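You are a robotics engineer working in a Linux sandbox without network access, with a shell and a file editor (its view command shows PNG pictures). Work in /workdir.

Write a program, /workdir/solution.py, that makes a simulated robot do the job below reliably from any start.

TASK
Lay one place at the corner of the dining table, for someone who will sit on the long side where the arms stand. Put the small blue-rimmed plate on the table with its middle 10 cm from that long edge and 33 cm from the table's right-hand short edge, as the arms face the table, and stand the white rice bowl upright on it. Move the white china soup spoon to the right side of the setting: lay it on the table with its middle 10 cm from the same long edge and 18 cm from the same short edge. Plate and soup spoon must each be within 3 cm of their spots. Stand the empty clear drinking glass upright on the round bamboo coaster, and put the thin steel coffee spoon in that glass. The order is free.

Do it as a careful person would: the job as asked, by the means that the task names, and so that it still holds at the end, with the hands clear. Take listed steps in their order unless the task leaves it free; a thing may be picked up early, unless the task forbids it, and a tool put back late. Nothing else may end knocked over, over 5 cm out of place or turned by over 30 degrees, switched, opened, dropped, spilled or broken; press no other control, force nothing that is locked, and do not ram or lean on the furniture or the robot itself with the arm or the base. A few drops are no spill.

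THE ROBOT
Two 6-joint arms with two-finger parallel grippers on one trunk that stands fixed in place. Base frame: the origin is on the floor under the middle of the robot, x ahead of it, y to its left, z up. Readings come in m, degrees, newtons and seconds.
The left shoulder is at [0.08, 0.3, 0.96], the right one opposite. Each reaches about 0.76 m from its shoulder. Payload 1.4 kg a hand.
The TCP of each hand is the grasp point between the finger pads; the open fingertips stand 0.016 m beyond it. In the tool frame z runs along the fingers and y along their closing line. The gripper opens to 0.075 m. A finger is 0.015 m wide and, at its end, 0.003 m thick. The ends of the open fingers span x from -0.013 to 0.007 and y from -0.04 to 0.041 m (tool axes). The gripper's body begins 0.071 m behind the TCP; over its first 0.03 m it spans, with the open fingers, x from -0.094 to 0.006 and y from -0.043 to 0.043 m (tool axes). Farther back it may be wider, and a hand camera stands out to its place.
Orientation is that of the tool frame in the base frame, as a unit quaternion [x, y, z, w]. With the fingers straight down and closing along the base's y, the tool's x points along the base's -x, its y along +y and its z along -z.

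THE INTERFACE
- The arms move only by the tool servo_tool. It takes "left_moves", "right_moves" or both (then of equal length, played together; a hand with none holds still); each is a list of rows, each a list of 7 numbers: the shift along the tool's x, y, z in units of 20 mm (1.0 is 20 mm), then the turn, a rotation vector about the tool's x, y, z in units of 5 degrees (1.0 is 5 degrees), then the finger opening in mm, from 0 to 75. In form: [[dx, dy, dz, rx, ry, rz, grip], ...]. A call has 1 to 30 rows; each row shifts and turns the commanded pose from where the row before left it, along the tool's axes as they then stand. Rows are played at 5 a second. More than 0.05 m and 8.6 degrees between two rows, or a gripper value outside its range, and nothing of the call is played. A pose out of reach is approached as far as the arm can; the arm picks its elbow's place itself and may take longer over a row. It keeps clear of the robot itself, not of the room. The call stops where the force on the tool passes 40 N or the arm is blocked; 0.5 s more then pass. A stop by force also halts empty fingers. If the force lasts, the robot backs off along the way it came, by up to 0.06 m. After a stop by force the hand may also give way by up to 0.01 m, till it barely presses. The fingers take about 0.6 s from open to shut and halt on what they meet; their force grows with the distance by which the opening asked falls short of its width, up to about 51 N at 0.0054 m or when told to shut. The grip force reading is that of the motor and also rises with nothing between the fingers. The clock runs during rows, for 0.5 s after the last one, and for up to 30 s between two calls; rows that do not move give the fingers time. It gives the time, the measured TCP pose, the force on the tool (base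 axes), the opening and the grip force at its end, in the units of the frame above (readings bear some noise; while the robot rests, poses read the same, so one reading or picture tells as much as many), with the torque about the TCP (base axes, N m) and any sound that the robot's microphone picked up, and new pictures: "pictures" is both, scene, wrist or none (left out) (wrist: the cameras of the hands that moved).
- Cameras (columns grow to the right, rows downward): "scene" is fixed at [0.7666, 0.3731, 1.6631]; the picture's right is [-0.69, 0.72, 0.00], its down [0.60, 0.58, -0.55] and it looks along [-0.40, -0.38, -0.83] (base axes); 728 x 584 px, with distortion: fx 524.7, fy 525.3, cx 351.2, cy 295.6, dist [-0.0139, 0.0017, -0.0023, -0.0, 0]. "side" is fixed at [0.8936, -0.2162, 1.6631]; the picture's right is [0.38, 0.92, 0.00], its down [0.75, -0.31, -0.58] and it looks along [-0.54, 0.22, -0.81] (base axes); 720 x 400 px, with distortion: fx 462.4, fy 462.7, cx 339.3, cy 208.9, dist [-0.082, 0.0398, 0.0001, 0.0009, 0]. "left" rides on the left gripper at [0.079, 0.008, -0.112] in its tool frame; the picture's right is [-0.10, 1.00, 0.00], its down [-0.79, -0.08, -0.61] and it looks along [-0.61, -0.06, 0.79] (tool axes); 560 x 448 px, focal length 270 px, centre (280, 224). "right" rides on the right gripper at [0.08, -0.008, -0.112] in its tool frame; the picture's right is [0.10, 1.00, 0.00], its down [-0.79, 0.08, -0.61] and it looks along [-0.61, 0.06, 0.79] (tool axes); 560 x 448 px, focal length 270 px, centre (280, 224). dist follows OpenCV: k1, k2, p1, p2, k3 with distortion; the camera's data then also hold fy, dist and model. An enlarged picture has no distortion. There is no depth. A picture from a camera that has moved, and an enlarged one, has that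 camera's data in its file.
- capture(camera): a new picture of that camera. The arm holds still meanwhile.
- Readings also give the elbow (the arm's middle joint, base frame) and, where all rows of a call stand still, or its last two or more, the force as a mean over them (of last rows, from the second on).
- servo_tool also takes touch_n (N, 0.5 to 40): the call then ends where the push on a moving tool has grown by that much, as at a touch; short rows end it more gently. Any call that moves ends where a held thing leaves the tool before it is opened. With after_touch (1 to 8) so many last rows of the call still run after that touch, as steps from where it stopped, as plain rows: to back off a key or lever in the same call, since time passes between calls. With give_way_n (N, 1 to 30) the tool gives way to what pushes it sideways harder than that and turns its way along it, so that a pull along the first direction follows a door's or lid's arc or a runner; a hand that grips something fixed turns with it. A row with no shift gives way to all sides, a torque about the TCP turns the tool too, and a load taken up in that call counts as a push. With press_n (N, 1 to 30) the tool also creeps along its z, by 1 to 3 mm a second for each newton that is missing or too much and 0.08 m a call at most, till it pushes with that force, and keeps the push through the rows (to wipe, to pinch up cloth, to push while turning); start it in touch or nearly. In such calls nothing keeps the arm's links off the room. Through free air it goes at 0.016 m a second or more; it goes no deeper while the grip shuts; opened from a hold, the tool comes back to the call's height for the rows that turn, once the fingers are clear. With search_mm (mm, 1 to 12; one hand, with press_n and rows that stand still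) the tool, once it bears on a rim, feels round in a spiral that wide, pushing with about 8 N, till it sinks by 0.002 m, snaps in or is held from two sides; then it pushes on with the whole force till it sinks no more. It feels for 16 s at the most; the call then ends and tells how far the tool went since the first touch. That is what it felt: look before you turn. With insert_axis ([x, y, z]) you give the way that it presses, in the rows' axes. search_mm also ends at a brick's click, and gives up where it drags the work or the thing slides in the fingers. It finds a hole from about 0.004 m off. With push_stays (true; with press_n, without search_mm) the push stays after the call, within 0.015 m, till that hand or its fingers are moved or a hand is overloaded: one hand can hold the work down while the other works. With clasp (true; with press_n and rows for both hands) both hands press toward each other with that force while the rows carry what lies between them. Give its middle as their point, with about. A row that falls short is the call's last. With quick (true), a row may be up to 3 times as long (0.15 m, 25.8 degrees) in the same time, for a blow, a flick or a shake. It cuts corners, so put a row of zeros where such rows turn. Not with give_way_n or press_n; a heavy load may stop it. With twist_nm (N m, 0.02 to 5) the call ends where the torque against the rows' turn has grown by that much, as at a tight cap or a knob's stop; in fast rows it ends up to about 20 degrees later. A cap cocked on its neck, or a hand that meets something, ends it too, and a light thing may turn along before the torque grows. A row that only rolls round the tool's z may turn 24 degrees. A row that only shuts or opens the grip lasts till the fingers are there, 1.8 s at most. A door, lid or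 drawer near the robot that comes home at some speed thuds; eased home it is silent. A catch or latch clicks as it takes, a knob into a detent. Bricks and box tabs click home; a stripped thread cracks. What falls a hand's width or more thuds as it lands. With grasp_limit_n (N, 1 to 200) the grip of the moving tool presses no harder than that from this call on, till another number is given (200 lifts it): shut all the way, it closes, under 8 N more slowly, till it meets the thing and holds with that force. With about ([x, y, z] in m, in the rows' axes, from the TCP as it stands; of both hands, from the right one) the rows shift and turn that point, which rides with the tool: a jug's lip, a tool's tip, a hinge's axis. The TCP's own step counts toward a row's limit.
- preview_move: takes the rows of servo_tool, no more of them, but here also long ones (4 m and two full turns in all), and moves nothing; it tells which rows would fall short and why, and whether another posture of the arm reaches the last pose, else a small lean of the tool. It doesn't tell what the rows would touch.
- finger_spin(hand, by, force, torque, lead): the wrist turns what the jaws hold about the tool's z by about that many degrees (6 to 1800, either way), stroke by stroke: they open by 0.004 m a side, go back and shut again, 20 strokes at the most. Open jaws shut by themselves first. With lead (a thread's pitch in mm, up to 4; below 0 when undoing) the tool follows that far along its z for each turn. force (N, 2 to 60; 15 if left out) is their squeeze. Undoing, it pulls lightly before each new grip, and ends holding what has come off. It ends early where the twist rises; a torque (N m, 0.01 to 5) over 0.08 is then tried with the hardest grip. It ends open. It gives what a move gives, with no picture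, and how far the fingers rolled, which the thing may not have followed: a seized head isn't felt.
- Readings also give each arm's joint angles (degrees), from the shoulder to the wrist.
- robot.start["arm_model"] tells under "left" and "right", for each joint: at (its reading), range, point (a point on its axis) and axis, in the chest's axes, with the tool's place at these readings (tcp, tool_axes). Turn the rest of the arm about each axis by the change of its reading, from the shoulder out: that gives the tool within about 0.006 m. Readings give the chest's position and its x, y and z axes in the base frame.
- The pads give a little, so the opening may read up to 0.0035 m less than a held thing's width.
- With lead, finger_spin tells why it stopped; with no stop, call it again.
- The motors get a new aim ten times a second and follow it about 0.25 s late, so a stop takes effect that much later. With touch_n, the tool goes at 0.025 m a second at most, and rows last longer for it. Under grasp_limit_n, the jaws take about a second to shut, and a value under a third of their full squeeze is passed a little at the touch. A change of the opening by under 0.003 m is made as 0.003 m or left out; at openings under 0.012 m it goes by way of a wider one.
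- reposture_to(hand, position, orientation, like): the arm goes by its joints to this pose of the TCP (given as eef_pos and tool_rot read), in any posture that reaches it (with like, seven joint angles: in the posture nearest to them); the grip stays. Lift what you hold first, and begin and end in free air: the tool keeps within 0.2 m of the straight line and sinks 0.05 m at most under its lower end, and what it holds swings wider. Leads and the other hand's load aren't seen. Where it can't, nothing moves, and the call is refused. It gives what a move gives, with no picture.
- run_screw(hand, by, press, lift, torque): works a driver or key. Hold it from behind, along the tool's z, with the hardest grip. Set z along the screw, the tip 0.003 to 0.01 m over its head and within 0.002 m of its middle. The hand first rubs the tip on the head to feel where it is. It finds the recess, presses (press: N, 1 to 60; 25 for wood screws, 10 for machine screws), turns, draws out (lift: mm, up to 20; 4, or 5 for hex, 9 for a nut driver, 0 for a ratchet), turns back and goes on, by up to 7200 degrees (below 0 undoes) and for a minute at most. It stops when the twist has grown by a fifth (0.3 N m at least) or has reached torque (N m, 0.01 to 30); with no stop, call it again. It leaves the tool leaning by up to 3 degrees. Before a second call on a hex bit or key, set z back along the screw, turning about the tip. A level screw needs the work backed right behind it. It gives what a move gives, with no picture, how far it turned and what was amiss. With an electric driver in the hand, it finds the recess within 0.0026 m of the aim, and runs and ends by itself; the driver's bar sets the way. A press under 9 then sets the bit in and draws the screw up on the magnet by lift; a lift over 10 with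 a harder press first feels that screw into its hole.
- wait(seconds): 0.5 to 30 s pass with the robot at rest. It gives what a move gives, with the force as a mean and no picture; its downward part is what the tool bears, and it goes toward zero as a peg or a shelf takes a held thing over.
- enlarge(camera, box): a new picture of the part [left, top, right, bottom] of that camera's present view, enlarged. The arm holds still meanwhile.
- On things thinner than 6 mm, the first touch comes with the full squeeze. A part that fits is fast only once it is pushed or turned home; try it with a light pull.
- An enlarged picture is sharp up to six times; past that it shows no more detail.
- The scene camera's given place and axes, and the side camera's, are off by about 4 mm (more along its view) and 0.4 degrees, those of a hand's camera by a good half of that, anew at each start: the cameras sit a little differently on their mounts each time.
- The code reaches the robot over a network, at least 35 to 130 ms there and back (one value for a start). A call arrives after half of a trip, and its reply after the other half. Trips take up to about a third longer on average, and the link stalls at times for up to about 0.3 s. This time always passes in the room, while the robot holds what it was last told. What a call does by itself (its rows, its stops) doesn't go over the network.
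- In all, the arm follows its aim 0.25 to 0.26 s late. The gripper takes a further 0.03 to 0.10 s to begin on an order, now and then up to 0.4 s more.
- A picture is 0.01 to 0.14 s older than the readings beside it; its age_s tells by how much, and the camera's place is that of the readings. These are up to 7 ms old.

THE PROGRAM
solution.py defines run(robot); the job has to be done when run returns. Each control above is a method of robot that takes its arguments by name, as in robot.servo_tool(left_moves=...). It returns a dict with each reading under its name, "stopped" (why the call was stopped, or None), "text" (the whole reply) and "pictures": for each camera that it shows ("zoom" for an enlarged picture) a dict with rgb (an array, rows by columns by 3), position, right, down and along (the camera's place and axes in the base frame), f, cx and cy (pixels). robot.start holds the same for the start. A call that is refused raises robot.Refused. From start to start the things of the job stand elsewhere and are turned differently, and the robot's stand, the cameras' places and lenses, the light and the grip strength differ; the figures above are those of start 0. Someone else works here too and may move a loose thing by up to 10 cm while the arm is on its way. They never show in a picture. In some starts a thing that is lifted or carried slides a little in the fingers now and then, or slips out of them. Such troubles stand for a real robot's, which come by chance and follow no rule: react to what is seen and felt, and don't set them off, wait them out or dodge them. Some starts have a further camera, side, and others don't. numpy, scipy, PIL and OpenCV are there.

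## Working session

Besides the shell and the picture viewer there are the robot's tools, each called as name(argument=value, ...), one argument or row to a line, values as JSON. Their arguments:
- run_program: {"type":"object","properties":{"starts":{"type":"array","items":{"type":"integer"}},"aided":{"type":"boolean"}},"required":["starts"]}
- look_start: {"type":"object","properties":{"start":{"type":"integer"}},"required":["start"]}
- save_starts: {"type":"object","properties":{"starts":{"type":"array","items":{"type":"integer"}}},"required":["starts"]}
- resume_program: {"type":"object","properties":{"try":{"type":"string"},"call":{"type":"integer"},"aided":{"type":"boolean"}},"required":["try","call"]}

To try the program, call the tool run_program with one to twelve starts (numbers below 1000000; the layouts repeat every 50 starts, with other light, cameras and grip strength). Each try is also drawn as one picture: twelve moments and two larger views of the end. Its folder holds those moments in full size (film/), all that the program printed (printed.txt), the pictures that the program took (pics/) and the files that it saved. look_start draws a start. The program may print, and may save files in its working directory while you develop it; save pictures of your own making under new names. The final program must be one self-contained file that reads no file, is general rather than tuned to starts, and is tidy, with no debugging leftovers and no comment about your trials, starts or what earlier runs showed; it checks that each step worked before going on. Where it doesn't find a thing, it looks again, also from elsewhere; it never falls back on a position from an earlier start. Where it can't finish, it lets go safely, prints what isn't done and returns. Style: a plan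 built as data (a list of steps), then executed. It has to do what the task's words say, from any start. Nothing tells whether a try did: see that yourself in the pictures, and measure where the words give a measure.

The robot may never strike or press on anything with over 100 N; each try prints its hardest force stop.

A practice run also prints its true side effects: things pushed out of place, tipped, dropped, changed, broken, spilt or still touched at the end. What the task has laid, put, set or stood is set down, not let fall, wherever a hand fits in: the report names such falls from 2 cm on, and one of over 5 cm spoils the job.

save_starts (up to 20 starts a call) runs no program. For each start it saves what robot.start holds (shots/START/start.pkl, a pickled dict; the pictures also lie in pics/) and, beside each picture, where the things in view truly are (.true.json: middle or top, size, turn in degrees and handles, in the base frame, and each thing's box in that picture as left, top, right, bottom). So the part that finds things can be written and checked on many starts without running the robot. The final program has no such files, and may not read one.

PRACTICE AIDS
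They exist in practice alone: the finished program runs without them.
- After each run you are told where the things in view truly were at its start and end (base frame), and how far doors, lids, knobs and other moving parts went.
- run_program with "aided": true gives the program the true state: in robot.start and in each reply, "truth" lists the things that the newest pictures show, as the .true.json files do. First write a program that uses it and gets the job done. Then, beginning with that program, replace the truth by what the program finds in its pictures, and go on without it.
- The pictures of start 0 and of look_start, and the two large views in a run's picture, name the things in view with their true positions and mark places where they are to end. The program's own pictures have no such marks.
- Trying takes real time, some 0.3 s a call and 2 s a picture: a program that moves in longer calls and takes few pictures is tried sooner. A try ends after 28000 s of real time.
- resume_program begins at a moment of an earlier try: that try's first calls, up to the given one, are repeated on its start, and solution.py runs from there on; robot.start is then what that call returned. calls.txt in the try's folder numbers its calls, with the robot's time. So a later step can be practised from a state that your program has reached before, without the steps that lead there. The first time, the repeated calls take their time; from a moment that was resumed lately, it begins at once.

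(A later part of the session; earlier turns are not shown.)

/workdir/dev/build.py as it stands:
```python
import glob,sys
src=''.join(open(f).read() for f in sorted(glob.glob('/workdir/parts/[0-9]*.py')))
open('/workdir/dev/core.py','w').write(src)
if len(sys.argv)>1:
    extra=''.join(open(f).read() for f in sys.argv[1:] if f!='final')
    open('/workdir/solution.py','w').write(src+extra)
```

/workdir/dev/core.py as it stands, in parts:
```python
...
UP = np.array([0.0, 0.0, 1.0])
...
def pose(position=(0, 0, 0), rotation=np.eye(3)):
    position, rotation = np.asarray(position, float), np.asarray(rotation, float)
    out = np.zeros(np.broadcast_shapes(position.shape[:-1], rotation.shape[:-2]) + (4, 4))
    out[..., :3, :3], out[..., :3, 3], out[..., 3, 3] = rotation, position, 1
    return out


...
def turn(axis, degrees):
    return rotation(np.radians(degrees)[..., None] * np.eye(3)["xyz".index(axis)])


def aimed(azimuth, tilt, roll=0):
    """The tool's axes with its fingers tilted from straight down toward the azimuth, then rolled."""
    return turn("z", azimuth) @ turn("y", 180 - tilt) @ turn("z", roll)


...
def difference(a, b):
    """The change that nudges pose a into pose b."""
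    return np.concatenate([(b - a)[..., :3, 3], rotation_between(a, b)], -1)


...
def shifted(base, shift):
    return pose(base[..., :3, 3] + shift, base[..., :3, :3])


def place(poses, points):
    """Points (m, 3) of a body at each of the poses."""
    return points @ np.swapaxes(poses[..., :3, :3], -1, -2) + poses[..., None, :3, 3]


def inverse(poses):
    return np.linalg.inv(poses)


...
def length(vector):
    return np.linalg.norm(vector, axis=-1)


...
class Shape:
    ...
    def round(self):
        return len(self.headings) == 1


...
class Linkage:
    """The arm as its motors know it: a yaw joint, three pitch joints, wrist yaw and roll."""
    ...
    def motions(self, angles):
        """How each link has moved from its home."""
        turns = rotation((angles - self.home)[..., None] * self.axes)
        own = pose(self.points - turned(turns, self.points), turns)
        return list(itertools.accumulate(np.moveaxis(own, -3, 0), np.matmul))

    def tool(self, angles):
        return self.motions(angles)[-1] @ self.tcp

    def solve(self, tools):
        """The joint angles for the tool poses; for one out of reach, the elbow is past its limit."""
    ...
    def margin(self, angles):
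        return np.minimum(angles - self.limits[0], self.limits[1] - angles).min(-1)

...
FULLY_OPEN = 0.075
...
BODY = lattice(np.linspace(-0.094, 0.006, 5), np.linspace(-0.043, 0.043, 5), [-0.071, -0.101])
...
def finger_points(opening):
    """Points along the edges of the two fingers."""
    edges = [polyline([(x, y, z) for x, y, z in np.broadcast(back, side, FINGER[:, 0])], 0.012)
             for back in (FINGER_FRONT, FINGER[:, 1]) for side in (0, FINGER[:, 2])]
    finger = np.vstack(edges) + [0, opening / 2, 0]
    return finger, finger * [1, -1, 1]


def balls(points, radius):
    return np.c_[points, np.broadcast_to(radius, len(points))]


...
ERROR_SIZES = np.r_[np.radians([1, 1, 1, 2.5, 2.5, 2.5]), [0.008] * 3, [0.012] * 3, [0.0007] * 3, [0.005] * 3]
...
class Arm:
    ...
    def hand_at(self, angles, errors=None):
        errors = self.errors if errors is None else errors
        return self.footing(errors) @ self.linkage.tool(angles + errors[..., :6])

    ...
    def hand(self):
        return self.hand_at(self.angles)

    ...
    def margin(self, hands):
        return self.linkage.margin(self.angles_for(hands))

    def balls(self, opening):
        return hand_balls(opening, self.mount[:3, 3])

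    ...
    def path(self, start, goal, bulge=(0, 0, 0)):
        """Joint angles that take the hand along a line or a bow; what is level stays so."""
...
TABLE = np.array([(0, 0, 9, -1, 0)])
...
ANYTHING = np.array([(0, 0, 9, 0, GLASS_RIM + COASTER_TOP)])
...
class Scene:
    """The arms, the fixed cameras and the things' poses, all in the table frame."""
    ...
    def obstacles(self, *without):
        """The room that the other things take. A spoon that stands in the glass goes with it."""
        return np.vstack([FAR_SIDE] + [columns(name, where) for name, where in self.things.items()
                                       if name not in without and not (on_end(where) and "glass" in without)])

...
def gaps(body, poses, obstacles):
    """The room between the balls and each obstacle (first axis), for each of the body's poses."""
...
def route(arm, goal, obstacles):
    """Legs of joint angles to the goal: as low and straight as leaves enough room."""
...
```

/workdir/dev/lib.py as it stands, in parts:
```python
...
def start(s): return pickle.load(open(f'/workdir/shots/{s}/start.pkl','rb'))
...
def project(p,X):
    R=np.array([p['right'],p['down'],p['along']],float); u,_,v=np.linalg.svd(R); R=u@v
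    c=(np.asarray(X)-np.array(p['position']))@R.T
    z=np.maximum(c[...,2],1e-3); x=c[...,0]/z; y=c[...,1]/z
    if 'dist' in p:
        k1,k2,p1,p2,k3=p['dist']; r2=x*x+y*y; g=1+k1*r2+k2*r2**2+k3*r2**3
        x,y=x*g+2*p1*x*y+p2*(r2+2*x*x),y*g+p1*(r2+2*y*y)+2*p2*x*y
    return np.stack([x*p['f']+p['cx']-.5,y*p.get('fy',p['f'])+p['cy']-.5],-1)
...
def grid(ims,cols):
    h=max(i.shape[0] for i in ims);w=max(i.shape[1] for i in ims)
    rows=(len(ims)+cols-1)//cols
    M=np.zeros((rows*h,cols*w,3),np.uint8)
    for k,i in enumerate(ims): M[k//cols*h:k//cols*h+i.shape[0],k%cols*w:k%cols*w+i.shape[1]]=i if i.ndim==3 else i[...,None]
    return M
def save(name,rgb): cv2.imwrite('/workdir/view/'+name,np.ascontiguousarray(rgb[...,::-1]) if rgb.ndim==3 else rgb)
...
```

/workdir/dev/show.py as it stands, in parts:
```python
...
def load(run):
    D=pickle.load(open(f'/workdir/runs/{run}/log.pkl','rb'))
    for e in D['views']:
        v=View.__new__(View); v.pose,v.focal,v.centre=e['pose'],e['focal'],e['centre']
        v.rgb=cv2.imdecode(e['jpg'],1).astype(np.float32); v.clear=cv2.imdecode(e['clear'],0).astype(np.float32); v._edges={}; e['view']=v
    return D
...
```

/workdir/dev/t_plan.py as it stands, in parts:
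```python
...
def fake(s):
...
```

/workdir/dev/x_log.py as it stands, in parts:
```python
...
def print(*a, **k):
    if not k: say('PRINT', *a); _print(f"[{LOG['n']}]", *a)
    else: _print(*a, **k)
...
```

View /workdir/runs/010_start13/film.png

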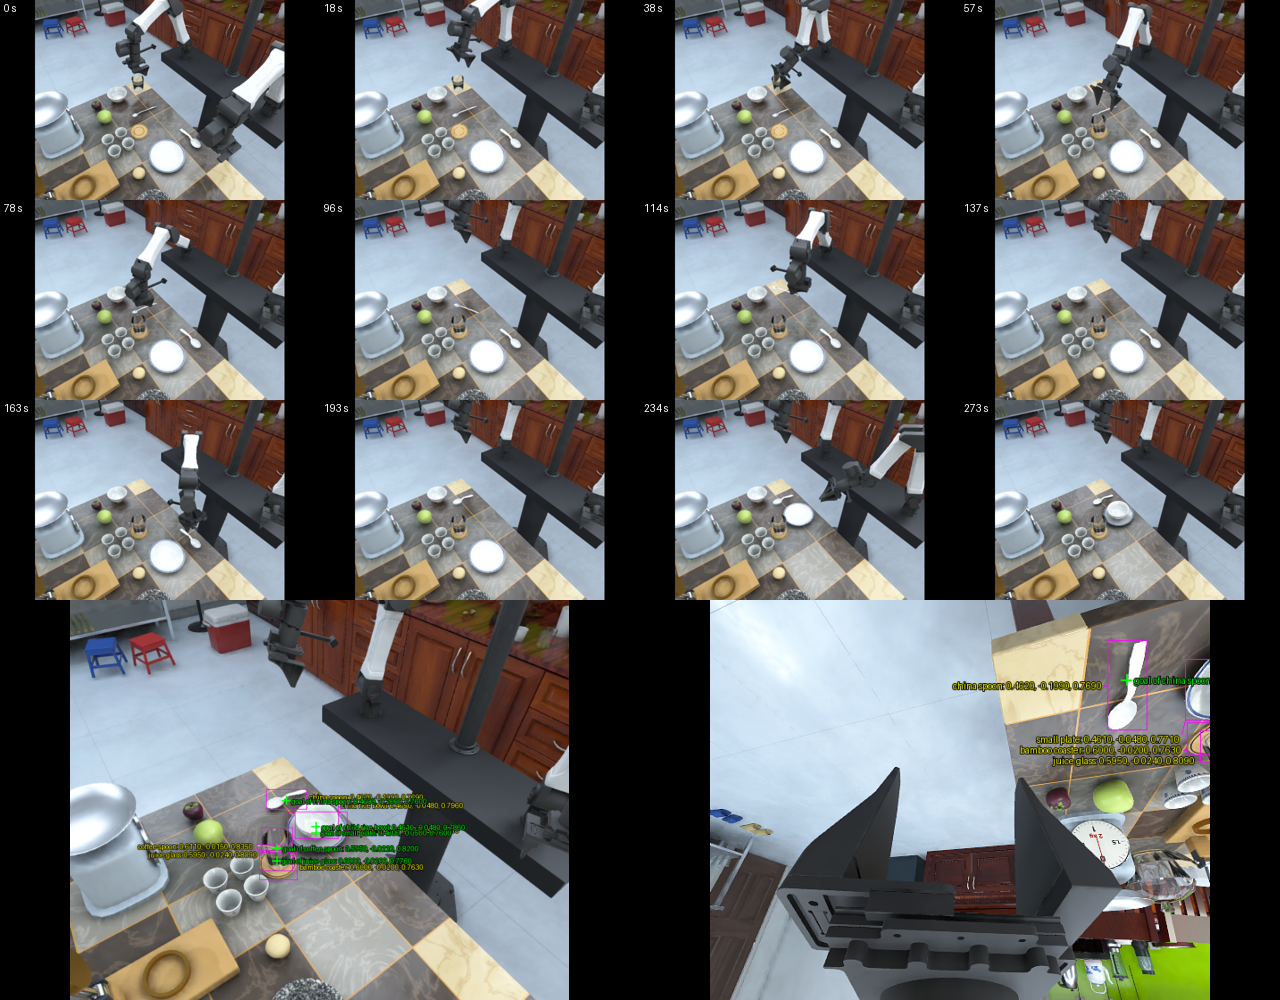

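```bash
cd /workdir && cat dev/lib.py | head -70; cat dev/show.py; python - <<'E'
import cv2,numpy as np
a=cv2.imread('runs/010_start13/film/10_234s.png'); print(a.shape)
import glob; print(sorted(glob.glob('runs/010_start16/film/*')))
E
```

```text
import json,glob,os,pickle,numpy as np,cv2
from scipy.spatial.transform import Rotation as Rot
def truth(s):
    T={}
    for f in sorted(glob.glob(f'/workdir/shots/{s}/pics/*.true.json')):
        for t in json.load(open(f))['things']:
            T.setdefault(t['name'],t)
    return T
def start(s): return pickle.load(open(f'/workdir/shots/{s}/start.pkl','rb'))
def corner(s):
    c=truth(s)['bamboo coaster']['centre']; return np.array([c[0]-0.24,c[1]-0.36])
def project(p,X):
    R=np.array([p['right'],p['down'],p['along']],float); u,_,v=np.linalg.svd(R); R=u@v
    c=(np.asarray(X)-np.array(p['position']))@R.T
    z=np.maximum(c[...,2],1e-3); x=c[...,0]/z; y=c[...,1]/z
    if 'dist' in p:
        k1,k2,p1,p2,k3=p['dist']; r2=x*x+y*y; g=1+k1*r2+k2*r2**2+k3*r2**3
        x,y=x*g+2*p1*x*y+p2*(r2+2*x*x),y*g+p1*(r2+2*y*y)+2*p2*x*y
    return np.stack([x*p['f']+p['cx']-.5,y*p.get('fy',p['f'])+p['cy']-.5],-1)
def ortho(p,x0,x1,y0,y1,res,z=0.76):
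    xs=np.arange(x0,x1,res); ys=np.arange(y0,y1,res)
    X=np.stack(np.broadcast_arrays(xs[:,None],ys[None,:],z),-1)
    uv=project(p,X).astype(np.float32)
    return cv2.remap(p['rgb'],uv[...,0],uv[...,1],cv2.INTER_LINEAR)
def grid(ims,cols):
    h=max(i.shape[0] for i in ims);w=max(i.shape[1] for i in ims)
    rows=(len(ims)+cols-1)//cols
    M=np.zeros((rows*h,cols*w,3),np.uint8)
    for k,i in enumerate(ims): M[k//cols*h:k//cols*h+i.shape[0],k%cols*w:k%cols*w+i.shape[1]]=i if i.ndim==3 else i[...,None]
    return M
def save(name,rgb): cv2.imwrite('/workdir/view/'+name,np.ascontiguousarray(rgb[...,::-1]) if rgb.ndim==3 else rgb)
def loadpic(path):
    p=json.load(open(path[:-4]+'.json')); p['rgb']=cv2.imread(path)[...,::-1].copy(); return p
import sys,pickle; sys.path.insert(0,'/workdir/dev')
import lib
from core import *
def load(run):
    D=pickle.load(open(f'/workdir/runs/{run}/log.pkl','rb'))
    for e in D['views']:
        v=View.__new__(View); v.pose,v.focal,v.centre=e['pose'],e['focal'],e['centre']
        v.rgb=cv2.imdecode(e['jpg'],1).astype(np.float32); v.clear=cv2.imdecode(e['clear'],0).astype(np.float32); v._edges={}; e['view']=v
    return D
def draw(im,v,name,where,col,k=1):
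    sh=SHAPES[name]
    if sh.faces_camera: where=where@pose(rotation=turn('z',heading(place(inverse(where),v.pose[None,:3,3])[0])))
    for st in sh.outline:
        for p in v.pixels(place(where,st.points))[::2]: cv2.circle(im,tuple(np.clip((p+.5)*k-.5,-9e3,9e3).round().astype(int).tolist()),1,col,-1)
def overlay(e,w=560):
    v=e['view']; k=w/v.rgb.shape[1]; im=cv2.resize(v.rgb,None,fx=k,fy=k,interpolation=cv2.INTER_AREA).astype(np.uint8)
    for n,where in e['things'].items(): draw(im,v,n,where,(0,255,0),k)
    for h,(T,ld,w) in e['hands'].items():
        if ld: draw(im,v,ld[0],T@inverse(ld[1]),(255,0,0),k)
    cv2.putText(im,f"{e['n']} {e['tag'][:14]}",(5,18),0,.55,(255,255,0),2)
    return im
if __name__=='__main__':
    D=load(sys.argv[1]); f=sys.argv[2].split(',')
    E=[e for e in D['views'] if any((x.isdigit() and int(x)==e['n']) or (not x.isdigit() and e['tag'].startswith(x)) for x in f)]
    lib.save('g.png',lib.grid([overlay(e,int(sys.argv[4]) if len(sys.argv)>4 else 560) for e in E],int(sys.argv[3]) if len(sys.argv)>3 else 3))
(400, 640, 3)
['runs/010_start16/film/00_0s.png', 'runs/010_start16/film/01_24s.png', 'runs/010_start16/film/02_53s.png', 'runs/010_start16/film/03_85s.png', 'runs/010_start16/film/04_110s.png', 'runs/010_start16/film/05_141s.png', 'runs/010_start16/film/06_177s.png', 'runs/010_start16/film/07_221s.png', 'runs/010_start16/film/08_277s.png', 'runs/010_start16/film/09_362s.png', 'runs/010_start16/film/10_448s.png', 'runs/010_start16/film/11_530s.png']
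```

View /workdir/runs/010_start13/film/10_234s.png

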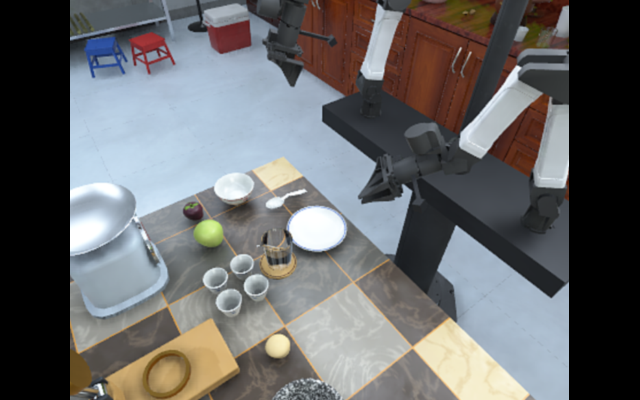

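```bash
cd /workdir && python - <<'E'
import sys; sys.path.insert(0,'dev')
import lib,numpy as np,cv2
ims=[]
for s in (0,16):
  d=lib.start(s)
  for c in ('scene','side'):
    if c in d['pictures']:
        p=d['pictures'][c]; im=p['rgb'].copy(); im=(255*(im/255)**.6).astype(np.uint8)
        x0,x1,y,z0,z1=-.02,.14,.42,.85,.893
        for a,b in [((x1,-y,z1),(x1,y,z1)),((x1,-y,z0),(x1,y,z0)),((x0,-y,z1),(x1,-y,z1)),((x0,y,z1),(x1,y,z1)),((x0,-y,z1),(x0,y,z1))]:
            for q in lib.project(p,np.linspace(a,b,25)): cv2.circle(im,tuple(q.round().astype(int).tolist()),1,(0,255,0),-1)
        ims.append(im)
lib.save('g.png',lib.grid(ims,2))
E
```

```text
(no output)
```

View /workdir/view/g.png

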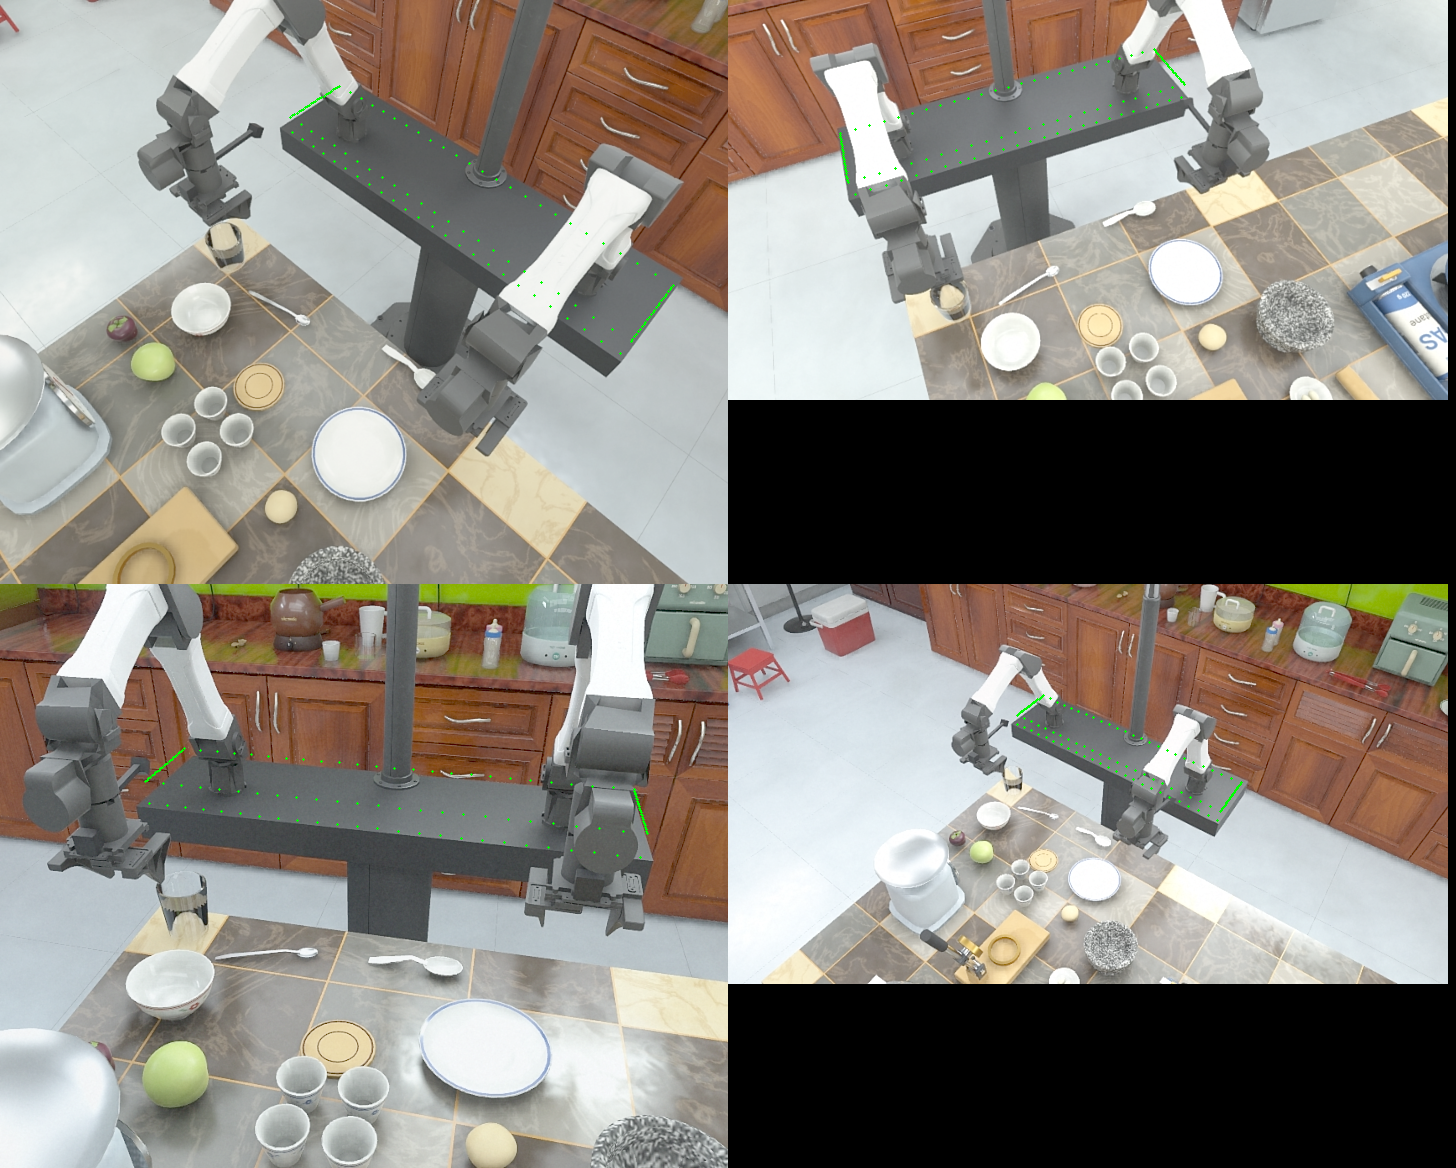

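```bash
cd /workdir && python - <<'E'
import sys; sys.path.insert(0,'dev')
import lib,numpy as np
from scipy.optimize import least_squares
P={(s,c):lib.start(s)['pictures'][c] for s in (0,16) for c in ('scene','side')}
obs=[((0,'scene'),'RFT',(281,131)),((0,'scene'),'RFB',(283,150)),((0,'scene'),'LFT',(623,357)),((0,'scene'),'LFB',(607,376)),((0,'scene'),'LBT',(679,276)),
((0,'side'),'LFT',(464,100)),((0,'side'),'LFB',(456,114)),((16,'scene'),'RFT',(139,223)),((16,'scene'),'LFT',(652,274)),((16,'side'),'RFT',(284,138)),((16,'side'),'LFT',(493,238)),((16,'side'),'LFB',(486,251)),((16,'side'),'LBT',(521,197))]
def res(v):
    xf,xb,y,zt,zb=v
    return np.concatenate([lib.project(P[k],[xf if n[1]=='F' else xb,y if n[0]=='L' else -y,zt if n[2]=='T' else zb])-np.array(p) for k,n,p in obs])
r=least_squares(res,[.17,-.02,.42,.89,.85],loss='soft_l1'); print(r.x,np.round(r.fun))
E
cat > dev/x_prev.py <<'E'

import pickle
def run(robot):
    sc = Scene(robot); a = sc.arms[0]; L = a.linkage; out = []
    def prev(q):
        d = difference(pose(), inverse(L.tool(a.aim)) @ L.tool(q))
        r = robot.preview_move(left_moves=[[*(d[:3] / .02), *(np.degrees(d[3:]) / 5), 75]])
        return r
    for q in ([55.1, 45.3, 148.3, -69.4, 110.9, -74.1], [55.1, 50, 150, -75, 110.9, -74.1], [1.3, 46.6, 136.9, -65.6, 70.8, 81.6], [1.3, 46.6, 146.9, -75.6, 70.8, 81.6], [1.3, 46.6, 156.9, -80.6, 70.8, 81.6]):
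        print(q, prev(np.radians(q))['text'])
E
python dev/build.py dev/x_prev.py
```

```text
[ 0.16117663 -0.08185977  0.42939318  0.8617358   0.80351426] [ 1. -1.  2.  0. -2.  5.  0.  0.  5.  1. -3. -2.  0.  0. -2. -5. -2.  0.
 -0.  1. -3.  1.  0. -0. -1. -1.]
```

run_program(
  starts=[16],
  aided=true,
)

```text
start 16: the program ran to its end; ended at 1 s after 5 calls; force stops 0; side effects: none; picture: runs/011_start16/film.png
truly, at the start (base frame, m): small plate middle [0.52, 0.206, 0.771], turned -1.0 degrees; dining table top [0.445, 0.67, 0.76], turned 0.0 degrees; child rice bowl middle [0.526, -0.2, 0.788], turned -75.0 degrees; china spoon middle [0.375, 0.101, 0.769], turned 90.0 degrees; juice glass middle [0.361, -0.254, 0.803], turned 130.0 degrees; bamboo coaster middle [0.55, 0.03, 0.763], turned 0.0 degrees; coffee spoon middle [0.398, -0.115, 0.765], turned 108.0 degrees; mangosteen middle [0.66, -0.24, 0.782], turned 0.0 degrees; filled dough ball middle [0.665, 0.22, 0.78], turned 0.0 degrees; guava middle [0.66, -0.13, 0.793], turned 0.0 degrees; stone mortar middle [0.7, 0.38, 0.796], turned 0.0 degrees; tea cup middle [0.635, 0.08, 0.783], turned 0.0 degrees; tea cup middle [0.635, 0.01, 0.783], turned 80.0 degrees; tea cup middle [0.703, 0.08, 0.783], turned 40.0 degrees; scale needle middle [0.791, -0.15, 0.872], turned to 0.2 degrees (shut 0.0, open 360.0); table gas stove knob middle [0.685, 0.598, 0.808], turned to 0.0 degrees (shut 0.0, open 150.0)
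truly, at the end (base frame, m): small plate middle [0.52, 0.206, 0.771], turned -1.0 degrees; dining table top [0.445, 0.67, 0.76], turned 0.0 degrees; child rice bowl middle [0.526, -0.2, 0.788], turned -75.0 degrees; china spoon middle [0.375, 0.101, 0.769], turned 90.0 degrees; juice glass middle [0.361, -0.254, 0.803], turned 130.0 degrees; bamboo coaster middle [0.55, 0.03, 0.763], turned 0.0 degrees; coffee spoon middle [0.398, -0.115, 0.765], turned 108.0 degrees; mangosteen middle [0.66, -0.24, 0.782], turned 0.0 degrees; filled dough ball middle [0.665, 0.22, 0.78], turned 0.0 degrees; guava middle [0.66, -0.13, 0.793], turned 0.0 degrees; stone mortar middle [0.7, 0.38, 0.796], turned 0.0 degrees; tea cup middle [0.635, 0.08, 0.783], turned 0.0 degrees; tea cup middle [0.635, 0.01, 0.783], turned 80.0 degrees; tea cup middle [0.703, 0.08, 0.783], turned 40.0 degrees; scale needle middle [0.791, -0.15, 0.872], turned to 0.2 degrees (shut 0.0, open 360.0); table gas stove knob middle [0.685, 0.598, 0.808], turned to 0.0 degrees (shut 0.0, open 150.0)
truly, parts that move: scale needle turns from 0 (shut) to 360 (open) degrees: 0.2 at the start, 0.2 to 0.2 on the way, 0.2 at the end; table gas stove knob turns from 0 (shut) to 150 (open) degrees: 0 at the start, 0 to 0 on the way, 0 at the end
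[55.1, 45.3, 148.3, -69.4, 110.9, -74.1] left hand would fall short: row 1 (row 1: the arm would meet the robot's body; short by 0.007 m and 3.0 degrees; no clear posture reaches the last pose from here; it does with the tool turned by [7.0, 13.0, 0.0] degrees about the base axes)
[55.1, 50, 150, -75, 110.9, -74.1] left hand would fall short: row 1 (row 1: the arm would meet the robot's body; short by 0.019 m and 9.0 degrees; no clear posture reaches the last pose from here; it does with the tool turned by [7.0, 13.0, 0.0] degrees about the base axes)
[1.3, 46.6, 136.9, -65.6, 70.8, 81.6] every row is in reach
[1.3, 46.6, 146.9, -75.6, 70.8, 81.6] every row is in reach
[1.3, 46.6, 156.9, -80.6, 70.8, 81.6] every row is in reach
```

```bash
cd /workdir && cat > solution.py <<'E'
def run(robot):
    print(robot.start['text'][:1500])
    robot.capture(camera='scene'); robot.capture(camera='left')
E
sed -n 122,128p runs/010_start13/calls.txt; ls runs/010_start13/pics | tail -3
```

```text
122 189.9 s servo_tool
123 192.9 s servo_tool
124 193.0 s enlarge
125 193.2 s enlarge
126 197.0 s servo_tool
127 199.2 s servo_tool
128 202.7 s servo_tool
210_zoom.png
211_zoom.json
211_zoom.png
```

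resume_program(
  try="010_start13",
  call=126,
  aided=true,
)

```text
start 13: the program ran to its end; ended at 197 s after 2 calls; force stops 1, the hardest at 40 N; side effects: none; picture: runs/012_start13/film.png
truly, at the start (base frame, m): small plate middle [0.57, 0.17, 0.771], turned 0.0 degrees; dining table top [0.495, 0.62, 0.76], turned 0.0 degrees; child rice bowl middle [0.582, -0.287, 0.788], turned -33.0 degrees; china spoon middle [0.42, 0.156, 0.769], turned 90.0 degrees; juice glass middle [0.433, -0.3, 0.803], turned -130.0 degrees; bamboo coaster middle [0.6, -0.02, 0.763], turned 0.0 degrees; coffee spoon middle [0.503, -0.117, 0.765], turned -5.0 degrees; mangosteen middle [0.71, -0.29, 0.782], turned 0.0 degrees; guava middle [0.71, -0.18, 0.793], turned 0.0 degrees; filled dough ball middle [0.715, 0.17, 0.78], turned 0.0 degrees; stone mortar middle [0.75, 0.33, 0.796], turned 0.0 degrees; tea cup middle [0.685, -0.04, 0.783], turned 80.0 degrees; tea cup middle [0.685, 0.03, 0.783], turned 0.0 degrees; table gas stove knob middle [0.735, 0.548, 0.808], turned to 0.0 degrees (shut 0.0, open 150.0); gas lock lever middle [0.766, 0.534, 0.853], turned to 90.0 degrees (shut 0.0, open 90.0)
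truly, at the end (base frame, m): small plate middle [0.57, 0.17, 0.771], turned 0.0 degrees; dining table top [0.495, 0.62, 0.76], turned 0.0 degrees; child rice bowl middle [0.582, -0.287, 0.788], turned -33.0 degrees; china spoon middle [0.462, -0.199, 0.769], turned 0.0 degrees; juice glass middle [0.595, -0.024, 0.809], turned -100.0 degrees; bamboo coaster middle [0.6, -0.02, 0.763], turned 0.0 degrees; coffee spoon middle [0.611, -0.015, 0.835], turned -159.0 degrees; filled dough ball middle [0.715, 0.17, 0.78], turned 0.0 degrees; tea cup middle [0.685, 0.03, 0.783], turned 0.0 degrees; stone mortar middle [0.75, 0.33, 0.796], turned 0.0 degrees; tea cup middle [0.685, -0.04, 0.783], turned 80.0 degrees; tea cup middle [0.753, 0.03, 0.783], turned 40.0 degrees; tea cup middle [0.753, -0.04, 0.783], turned 120.0 degrees; garlic clove middle [0.89, 0.271, 0.775], turned 0.0 degrees; table gas stove knob middle [0.735, 0.548, 0.808], turned to 0.0 degrees (shut 0.0, open 150.0); sauce dish middle [0.89, 0.28, 0.771], turned 0.0 degrees
truly, parts that move: table gas stove knob turns from 0 (shut) to 150 (open) degrees: 0 at the start, 0 to 0 on the way, 0 at the end; gas lock lever turns from 0 (shut) to 90 (open) degrees: 90 at the start, 90 to 90 on the way, 90 at the end; scale needle turns from 0 (shut) to 360 (open) degrees: 0.2 at the start, 0.2 to 0.2 on the way, 0.2 at the end; scale pan slides from -2 (shut) to 22 (open) mm: 0 at the start, 0 to 0 on the way, 0 at the end
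t: 197.0
left_eef_pos: [0.4636, 0.2146, 0.8123]
left_tool_rot: [-0.476, 0.703, -0.441, 0.291]
left_ft_force: [0.9, -0.1, -1.1]
left_ft_torque: [0.03, 0.02, 0.01]
left_gripper_width: 0.075
left_gripper_force: 0.1
left_joint angles: [-2.5, 37.3, 0.0, 147.9, -66.8, 67.7, 79.1]
left_elbow: [0.2401, 0.3079, 1.17]
right_eef_pos: [0.307, -0.3978, 1.0196]
right_tool_rot: [0.21, 0.964, -0.021, 0.16]
right_ft_force: [0.5, -0.7, 0.6]
right_ft_torque: [0.02, 0.05, 0.02]
right_gripper_width: 0.075
right_gripper_force: 0.0
right_joint angles: [-22.5, -8.3, 0.0, 102.9, 66.9, 89.2, 2.2]
right_elbow: [0.0428, -0.293, 1.2209]
left joints allow a turn about the tool's z of: [200.0, -30.0]
chest position: [0.0001, -0.0, 0.9602]
chest axes: [[1.0, 0.0, 0.0], [0.0, 1.0, 0.0], [0.0, 0.0, 1.0]]
stops so far: 1, the hardest at 40 N
stopped in row 14 (left hand): the force on the tool passed its limit at 40 N (the readings are from after the stop); the commanded pose is now the measured one
```

```bash
cd /workdir
cat > dev/x_prev.py <<'E'

import pickle
def run(robot):
    sc = Scene(robot); out = []; rng = np.random.default_rng(1)
    for a in sc.arms:
        L = a.linkage; n = 0
        while n < 330:
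            if n < 250: T = pose([rng.uniform(-.02, .09), rng.uniform(.0, .66), rng.uniform(.015, .06 if n % 2 else .14)], aimed(rng.uniform(-90, 90), rng.uniform(35, 80), rng.choice([-90, 0, 90])))
            else: T = pose([rng.uniform(-.05, .3), rng.uniform(.0, .66), rng.uniform(.015, .25)], aimed(rng.uniform(-180, 180), rng.uniform(0, 90), rng.uniform(-180, 180)))
            q = L.solve(T)
            if L.margin(q) < .02 or (n < 250 and q[2] < np.radians(132)): continue
            d = difference(pose(), inverse(L.tool(a.aim)) @ T)
            r = robot.preview_move(**{a.side + '_moves': [[*(d[:3] / .02), *(np.degrees(d[3:]) / 5), 15]]})
            out.append((a.side, q, r['text'])); n += 1
    pickle.dump((out, {a.side: a.linkage.__dict__ for a in sc.arms}, sc.arms[0].to_table), open('prev.pkl', 'wb'))
E
python dev/build.py dev/x_prev.py
```

```text
(no output)
```

run_program(
  starts=[16],
  aided=true,
)

```text
start 16: the program ran to its end; ended at 87 s after 660 calls; force stops 0; side effects: none; picture: runs/013_start16/film.png
truly, at the start (base frame, m): small plate middle [0.52, 0.206, 0.771], turned -1.0 degrees; dining table top [0.445, 0.67, 0.76], turned 0.0 degrees; child rice bowl middle [0.526, -0.2, 0.788], turned -75.0 degrees; china spoon middle [0.375, 0.101, 0.769], turned 90.0 degrees; juice glass middle [0.361, -0.254, 0.803], turned 130.0 degrees; bamboo coaster middle [0.55, 0.03, 0.763], turned 0.0 degrees; coffee spoon middle [0.398, -0.115, 0.765], turned 108.0 degrees; mangosteen middle [0.66, -0.24, 0.782], turned 0.0 degrees; filled dough ball middle [0.665, 0.22, 0.78], turned 0.0 degrees; guava middle [0.66, -0.13, 0.793], turned 0.0 degrees; stone mortar middle [0.7, 0.38, 0.796], turned 0.0 degrees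; tea cup middle [0.635, 0.08, 0.783], turned 0.0 degrees; tea cup middle [0.635, 0.01, 0.783], turned 80.0 degrees; tea cup middle [0.703, 0.08, 0.783], turned 40.0 degrees; scale needle middle [0.791, -0.15, 0.872], turned to 0.2 degrees (shut 0.0, open 360.0); table gas stove knob middle [0.685, 0.598, 0.808], turned to 0.0 degrees (shut 0.0, open 150.0)
truly, at the end (base frame, m): small plate middle [0.52, 0.206, 0.771], turned -1.0 degrees; dining table top [0.445, 0.67, 0.76], turned 0.0 degrees; child rice bowl middle [0.526, -0.2, 0.788], turned -75.0 degrees; china spoon middle [0.375, 0.101, 0.769], turned 90.0 degrees; juice glass middle [0.361, -0.254, 0.803], turned 130.0 degrees; bamboo coaster middle [0.55, 0.03, 0.763], turned 0.0 degrees; coffee spoon middle [0.398, -0.115, 0.765], turned 108.0 degrees; mangosteen middle [0.66, -0.24, 0.782], turned 0.0 degrees; filled dough ball middle [0.665, 0.22, 0.78], turned 0.0 degrees; guava middle [0.66, -0.13, 0.793], turned 0.0 degrees; stone mortar middle [0.7, 0.38, 0.796], turned 0.0 degrees; tea cup middle [0.635, 0.08, 0.783], turned 0.0 degrees; tea cup middle [0.635, 0.01, 0.783], turned 80.0 degrees; tea cup middle [0.703, 0.08, 0.783], turned 40.0 degrees; scale needle middle [0.791, -0.15, 0.872], turned to 0.2 degrees (shut 0.0, open 360.0); table gas stove knob middle [0.685, 0.598, 0.808], turned to 0.0 degrees (shut 0.0, open 150.0)
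truly, parts that move: scale needle turns from 0 (shut) to 360 (open) degrees: 0.2 at the start, 0.2 to 0.2 on the way, 0.2 at the end; table gas stove knob turns from 0 (shut) to 150 (open) degrees: 0 at the start, 0 to 0 on the way, 0 at the end
```

```bash
cd /workdir && cat > dev/a_beam.py <<'E'
import sys,pickle,re; sys.path.insert(0,'/workdir/dev')
from core import *
np.set_printoptions(precision=1,suppress=True,linewidth=200)
out,LL,toT=pickle.load(open('/workdir/runs/013_start16/prev.pkl','rb'))
Ls={}
for s,d in LL.items(): Ls[s]=Linkage.__new__(Linkage); Ls[s].__dict__=d
print(Counter(re.sub(r'[-\d.]+','#',t)[:90].replace('left','').replace('right','') for _,_,t in out))
rows=[]
for s,q,t in out:
    L=Ls[s]; M=L.motions(q); B=inverse(toT)
    hinge=place(B@M[2],L.points[3][None])[0]; w=place(B@M[3],L.points[4][None])[0]
    hub=L.points[5]+L.axes[5]*((L.points[4]-L.points[5])@L.axes[5]); wr=place(B@M[4],hub[None])[0]
    def g(p): return np.hypot(max(p[0]-.161,0),max(p[2]-.862,0))
    m=re.search(r'short by ([\d.]+) m',t)
    rows.append((g(hinge)*1e3,g(wr)*1e3,'every' not in t,float(m.group(1))*1e3 if m else 0,*hinge*1e3,*np.degrees(q)))
R=np.array(rows); bad=R[:,2]>0
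import collections
for lo in range(0,130,5):
    k=(R[:,0]>=lo)&(R[:,0]<lo+5); print(lo,k.sum(),(k&bad).sum(),end=' | ')
print(); print(R[bad][np.argsort(-R[bad,0])][:25]); print(R[~bad][np.argsort(R[~bad,0])][:8])
E
python dev/a_beam.py
```

```text
Counter({'every row is in reach': 610, " hand would fall short: row # (row #: the arm would meet the robot's body; short by # ": 28, " hand would fall short: row # (row #: the arm would meet the robot's body; short by #": 22})
0 0 0 | 5 0 0 | 10 2 2 | 15 4 4 | 20 2 2 | 25 1 1 | 30 2 2 | 35 4 4 | 40 3 2 | 45 7 2 | 50 3 1 | 55 4 1 | 60 11 4 | 65 7 1 | 70 14 4 | 75 12 1 | 80 12 1 | 85 12 2 | 90 13 1 | 95 11 1 | 100 17 1 | 105 22 1 | 110 15 0 | 115 20 0 | 120 25 0 | 125 15 0 | 
[[ 220.   147.8    1.     4.   207.6   -7.6 1077.    64.4   22.9  110.8   52.4  146.    95.8]
 [ 191.4  125.3    1.    16.   156.  -190.7 1053.4   48.7  -15.   158.6   11.4  153.1   62.3]
 [ 186.3  128.6    1.    18.   188.9 -117.7 1046.2   54.7    5.   143.2    3.3  139.7   54.6]
 [ 177.9  130.3    1.    14.   200.1  218.5 1035.6   30.2   -6.   157.5   -1.3  111.6   32.8]
 [ 172.5  108.9    1.    44.   198.4   86.8 1030.4   57.1   13.9  137.3   12.3  134.3   67. ]
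 [ 163.2   96.9    1.    12.   206.2  124.8 1018.9   50.2   11.8  144.3   18.5  145.4   83.4]
 [ 162.8  102.9    1.    64.   173.5   48.1 1024.4   65.8   18.8  132.2   -2.1  139.2   51.5]
 [ 149.6  115.9    1.    17.   208.9  191.6 1003.7   36.1    7.9  155.4  -18.8   97.     9.7]
 [ 145.3   92.9    1.    28.   162.5 -227.8 1007.3   35.2   -5.7  168.1  -18.1  134.9   44.4]
 [ 141.3   91.2    1.    46.   145.4 -160.4 1003.3   58.6    4.3  160.1  -30.8  142.    36.8]
 [ 136.5   82.3    1.    11.   172.6  134.   998.    55.9   12.4  151.9  -18.2  146.7   51.2]
 [ 133.1   87.8    1.    33.   191.2 -209.1  991.6   34.7    7.7  161.7  -18.   124.8   46.4]
 [ 109.4   45.4    1.    52.   153.6  -86.2  971.4   66.4   24.2  145.   -18.4  156.3   58.5]
 [ 104.1   68.8    1.    53.   163.6   79.2  966.    64.9   26.8  142.4  -45.1  118.5   17.9]
 [  97.8   77.1    1.    21.   227.  -408.3  934.2  -33.    32.1  152.9  -15.3   27.5   11.6]
 [  92.1   92.3    1.    15.   207.2  330.1  941.6  -11.6   27.6  164.4  -49.1   32.6   41.9]
 [  85.5   46.7    1.     9.   163.5  -89.   947.4   63.9   30.8  144.6  -45.2  124.1  115.3]
 [  85.1   61.2    1.    15.   216.1  147.8  926.9   44.3   35.4  148.1   -9.9  154.5   -7.2]
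 [  82.2   13.8    1.     9.   163.4   42.5  944.2   68.2   35.7  133.8   -3.6  146.5  -16.7]
 [  75.1   13.8    1.    22.   126.1   47.9  937.1   75.4   35.8  138.   -28.   151.8  -37.7]
 [  74.1   19.3    1.     4.   148.4  196.9  936.1   49.5   30.3  167.4  -51.8  134.4  -44.1]
 [  71.    83.1    1.    16.   195.8  337.1  923.9  -15.3   35.9  165.7  -63.7   32.8   47.2]
 [  70.7   76.6    1.    17.   186.5 -198.7  927.9   38.7   33.4  161.2  -69.5   88.3   88.8]
 [  70.1   24.6    1.    72.   131.1  188.8  932.1   57.5   32.5  168.1  -72.5  135.6   29.2]
 [  66.7   20.6    1.     7.   140.9 -150.8  928.7   61.5   33.1  159.4  -62.7  119.6  -67.6]]
[[  41.5   45.     0.     0.   172.8   89.7  901.8   61.8   43.5  141.9  -71.6  137.5   18. ]
 [  45.2   73.6    0.     0.   192.3 -134.7  894.6   51.3   44.9  147.7  -78.4  114.4  -79.5]
 [  48.2   62.5    0.     0.   188.7  -97.8  901.5   57.5   43.6  141.6  -66.   110.1  -79.1]
 [  48.7   60.7    0.     0.   185.8  116.5  903.9   55.6   42.4  145.8  -66.8  110.2  101.9]
 [  48.8   73.     0.     0.   189.5  143.6  901.6   50.4   42.7  150.2  -80.3  137.1   16.9]
 [  49.    65.3    0.     0.   180.  -153.3  907.2   50.7   40.9  153.7  -83.2  101.5  -85.5]
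 [  51.6   53.1    0.     0.   172.7  185.7  912.3   45.5   39.7  160.5  -72.6  116.7  109.1]
 [  52.6   73.6    0.     0.   184.   223.2  909.3   31.9   41.9  163.4  -78.8  131.1  115.9]]
```

```bash
cd /workdir && cat >> dev/a_beam.py <<'E'
print('----')
def box(p): return length(np.maximum(np.abs(p-[.04,0,.832])-[.121,.43,.03],0))
def seg(p,a,b): t=np.clip((p-a)@(b-a)/((b-a)@(b-a)),0,1); return length(p-a-t[...,None]*(b-a))
rows=[]
for s,q,t in out:
    L=Ls[s]; M=[inverse(toT)@m for m in L.motions(q)]; T=M[-1]@L.tcp
    cam=place(T,np.array([[.079,.008 if s=='left' else -.008,-.112]]))[0]
    hinge=place(M[2],L.points[3][None])[0]; j5=place(M[3],L.points[4][None])[0]
    hub=L.points[5]+L.axes[5]*((L.points[4]-L.points[5])@L.axes[5]); wr=place(M[4],hub[None])[0]
    sh=place(M[1],L.points[1][None])[0]; el=place(M[1],L.points[2][None])[0]; base=place(inverse(toT),L.points[0][None])[0]
    body=place(T,BODY); fing=place(T,np.vstack(finger_points(.015)))
    m=re.search(r'short by ([\d.]+) m',t)
    rows.append(np.r_[np.array([box(hinge),box(j5),box(wr),box(cam),box(body).min(),min(seg(cam,sh,el),seg(cam,sh,base-[0,0,.05])),min(seg(body,sh,el).min(),seg(body,sh,base-[0,0,.05]).min()),seg(cam,el,hinge),seg(wr,sh,base-[0,0,.05])])*1e3,'every' not in t,float(m.group(1))*1e3 if m else 0,np.degrees(q)])
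R=np.array(rows); bad=R[:,9]>0
print('hinge j5 wrist cam body cam-upper body-upper cam-fore wr-base'); lo=R[~bad,:9].min(0); print(lo); print(np.sort(R[~bad,:9],0)[2])
rest=bad&(R[:,:9]>=lo).all(1); print(rest.sum()); print(R[rest])
for k in range(9): print(k,(bad&(R[:,k]<lo[k])).sum(), (bad&(R[:,k]<lo[k])&((R[:,:9]<lo).sum(1)==1)).sum(),end=' | ')
E
python dev/a_beam.py | sed -n '/----/,$p'
```

```text
----
hinge j5 wrist cam body cam-upper body-upper cam-fore wr-base
[ 41.5  61.   28.9  15.7  13.3  93.8 128.5  81.4 118.3]
[ 48.2  66.1  34.3  23.5  14.6 110.4 139.1 105.  130.6]
12
[[ 71.  116.   83.1  15.9  70.4 135.7 183.6 132.  185.8   1.   16.  -15.3  35.9 165.7 -63.7  32.8  47.2]
 [ 85.1  89.3  61.2  16.5  59.2 125.7 194.4 154.8 224.4   1.   15.   44.3  35.4 148.1  -9.9 154.5  -7.2]
 [104.1 102.6  68.8  24.3  33.5 300.1 310.4 181.1 287.5   1.   53.   64.9  26.8 142.4 -45.1 118.5  17.9]
 [136.5 110.3  82.3  25.4  58.6 241.1 215.4 198.2 223.1   1.   11.   55.9  12.4 151.9 -18.2 146.7  51.2]
 [163.2 114.8  96.9  25.1  45.5 233.7 191.1 207.3 215.8   1.   12.   50.2  11.8 144.3  18.5 145.4  83.4]
 [149.6 150.6 115.9  24.2  63.1 164.7 216.7 178.4 207.6   1.   17.   36.1   7.9 155.4 -18.8  97.    9.7]
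 [220.  149.7 147.8  19.7  78.6 314.8 239.1 207.9 316.3   1.    4.   64.4  22.9 110.8  52.4 146.   95.8]
 [ 70.7 106.5  76.6  22.8  62.1 284.9 257.4 176.3 213.7   1.   17.   38.7  33.4 161.2 -69.5  88.3  88.8]
 [ 85.5  78.2  46.7  19.3  38.3 384.6 290.6 199.5 278.1   1.    9.   63.9  30.8 144.6 -45.2 124.1 115.3]
 [186.3 154.1 128.6  22.   75.3 241.2 219.1 199.  239.5   1.   18.   54.7   5.  143.2   3.3 139.7  54.6]
 [109.4  67.5  45.4  32.2  41.3 280.6 232.8 201.3 255.1   1.   52.   66.4  24.2 145.  -18.4 156.3  58.5]
 [ 59.5 104.4  86.9  23.4  75.1 359.6 325.5 181.7 313.1   1.   18.   54.1  45.3 138.1 -67.1  94.4  92.2]]
0 15 3 | 1 25 0 | 2 24 0 | 3 10 9 | 4 7 0 | 5 0 0 | 6 0 0 | 7 0 0 | 8 0 0 | 
```

```bash
cd /workdir && cat > /tmp/t15.py <<'E'
import sys,pickle; sys.path.insert(0,'/workdir/dev')
import t_plan; from t_plan import *
D=pickle.load(open('/workdir/runs/010_start15/log.pkl','rb'))
sc=fake(15); a=sc.arms[1]; s=D['sends'][-1]; e=D['views'][-1]; a.angles=s['q']; sc.things=e['things']
H=e['hands']['right'][0]
print(np.degrees(a.angles),a.hand[:3,3],list(sc.things))
a.opening=FULLY_OPEN
goal = pose(a.base + turn("z", -22) @ [0.27, 0, 0.1], aimed(-22, 20))
obs=np.vstack([sc.obstacles(), ANYTHING,TABLE]); body=a.balls(a.opening)
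print(gaps(body,np.array([a.hand,goal]),obs).T[:,[0,1,-3,-2,-1]]*1e3)
for rise in (0,.03,.07,.13):
    up=shifted(a.hand,rise*UP); P=np.vstack([a.path(a.hand,up),a.path(up,goal)])
    print(rise,np.degrees(a.linkage.margin(P)).min(),gaps(body,a.hand_at(P),obs).min(1)[[0,1,-3,-2,-1]]*1e3)
E
python /tmp/t15.py
```

```text
[ 29.05  50.5  108.66 -72.73  99.97  -2.01] [0.19 0.35 0.13] ['plate', 'bowl', 'coaster', 'soup spoon', 'glass']
[[ 73.98 196.98  33.92 -64.01  26.99]
 [321.69 444.58 393.73 151.25 242.25]]
0 15.279226698812337 [ 73.98 196.98  33.91 -64.01  26.99]
0.03 15.279226698812337 [ 73.98 196.98  33.91 -64.01  26.99]
0.07 15.279226698812337 [ 73.98 196.98  33.91 -64.01  26.99]
0.13 15.279226698812337 [ 73.98 196.98  33.91 -64.01  26.99]
```

```bash
cd /workdir && cat >> /tmp/t15.py <<'E'
print(len(route(a,goal,np.vstack([sc.obstacles(), ANYTHING]))))
pairs=[]
for e in D['views']:
    ss=[s for s in D['sends'] if s['side']=='right' and s['n']<=e['n']]
    if ss and e['n']>55 and 'right' in e['hands']: pairs.append((ss[-1]['q'],e['hands']['right'][0]))
def res(x): return np.r_[np.concatenate([difference(a.hand_at(q,x),H) for q,H in pairs])*1e3,x/ERROR_SIZES*.1]
a.errors=least_squares(res,np.zeros(18)).x; print(np.degrees(a.errors[:6]),a.errors[6:9]*1e3,a.hand[:3,3]*1e3)
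print(gaps(body,np.array([a.hand,goal]),obs).T[:,[0,1,-3,-2,-1]]*1e3)
for rise in (0,.03,.07,.13):
    up=shifted(a.hand,rise*UP); P=np.vstack([a.path(a.hand,up),a.path(up,goal)])
    print(rise,np.degrees(a.linkage.margin(P)).min(),gaps(body,a.hand_at(P),obs).min(1)[[0,1,-3,-2,-1]]*1e3)
print(len(route(a,goal,np.vstack([sc.obstacles(), ANYTHING]))))
E
python /tmp/t15.py 2>&1 | tail -12; diff <(head -1319 runs/010_start15/solution.py) <(cat parts/[0-9]*.py) | head -20; sed -n '/^\[ 83/p' runs/010_start15/log.txt | head -3 | cut -c1-250
```

```text
0.03 15.279226698812337 [ 73.98 196.98  33.91 -64.01  26.99]
0.07 15.279226698812337 [ 73.98 196.98  33.91 -64.01  26.99]
0.13 15.279226698812337 [ 73.98 196.98  33.91 -64.01  26.99]
1
[-0.02  1.24  0.83 -0.55  0.93  1.56] [1.62 1.32 4.46] [193.41 345.26 127.97]
[[ 76.   198.99  31.53 -64.96  24.96]
 [321.69 444.58 393.73 151.25 242.25]]
0 15.27929097444283 [ 76.   198.99  31.52 -64.97  24.96]
0.03 15.27929097444283 [ 76.   198.99  31.52 -64.96  24.96]
0.07 15.27929097444283 [ 76.   198.99  31.52 -64.96  24.96]
0.13 15.27929097444283 [ 76.   198.99  31.52 -64.96  24.96]
1
[ 83 124.8] r go<let_go<set_down at [193.5 345.2 128. ] miss [-1.7  0.6 -4. ] [-0.3  0.5  0.1] w 25.7 F [3.7, 1.7, -3.7]
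[ 83 124.8] PRINT no clear way for the right hand
[ 83 124.8] PRINT no clear way for the right hand
```

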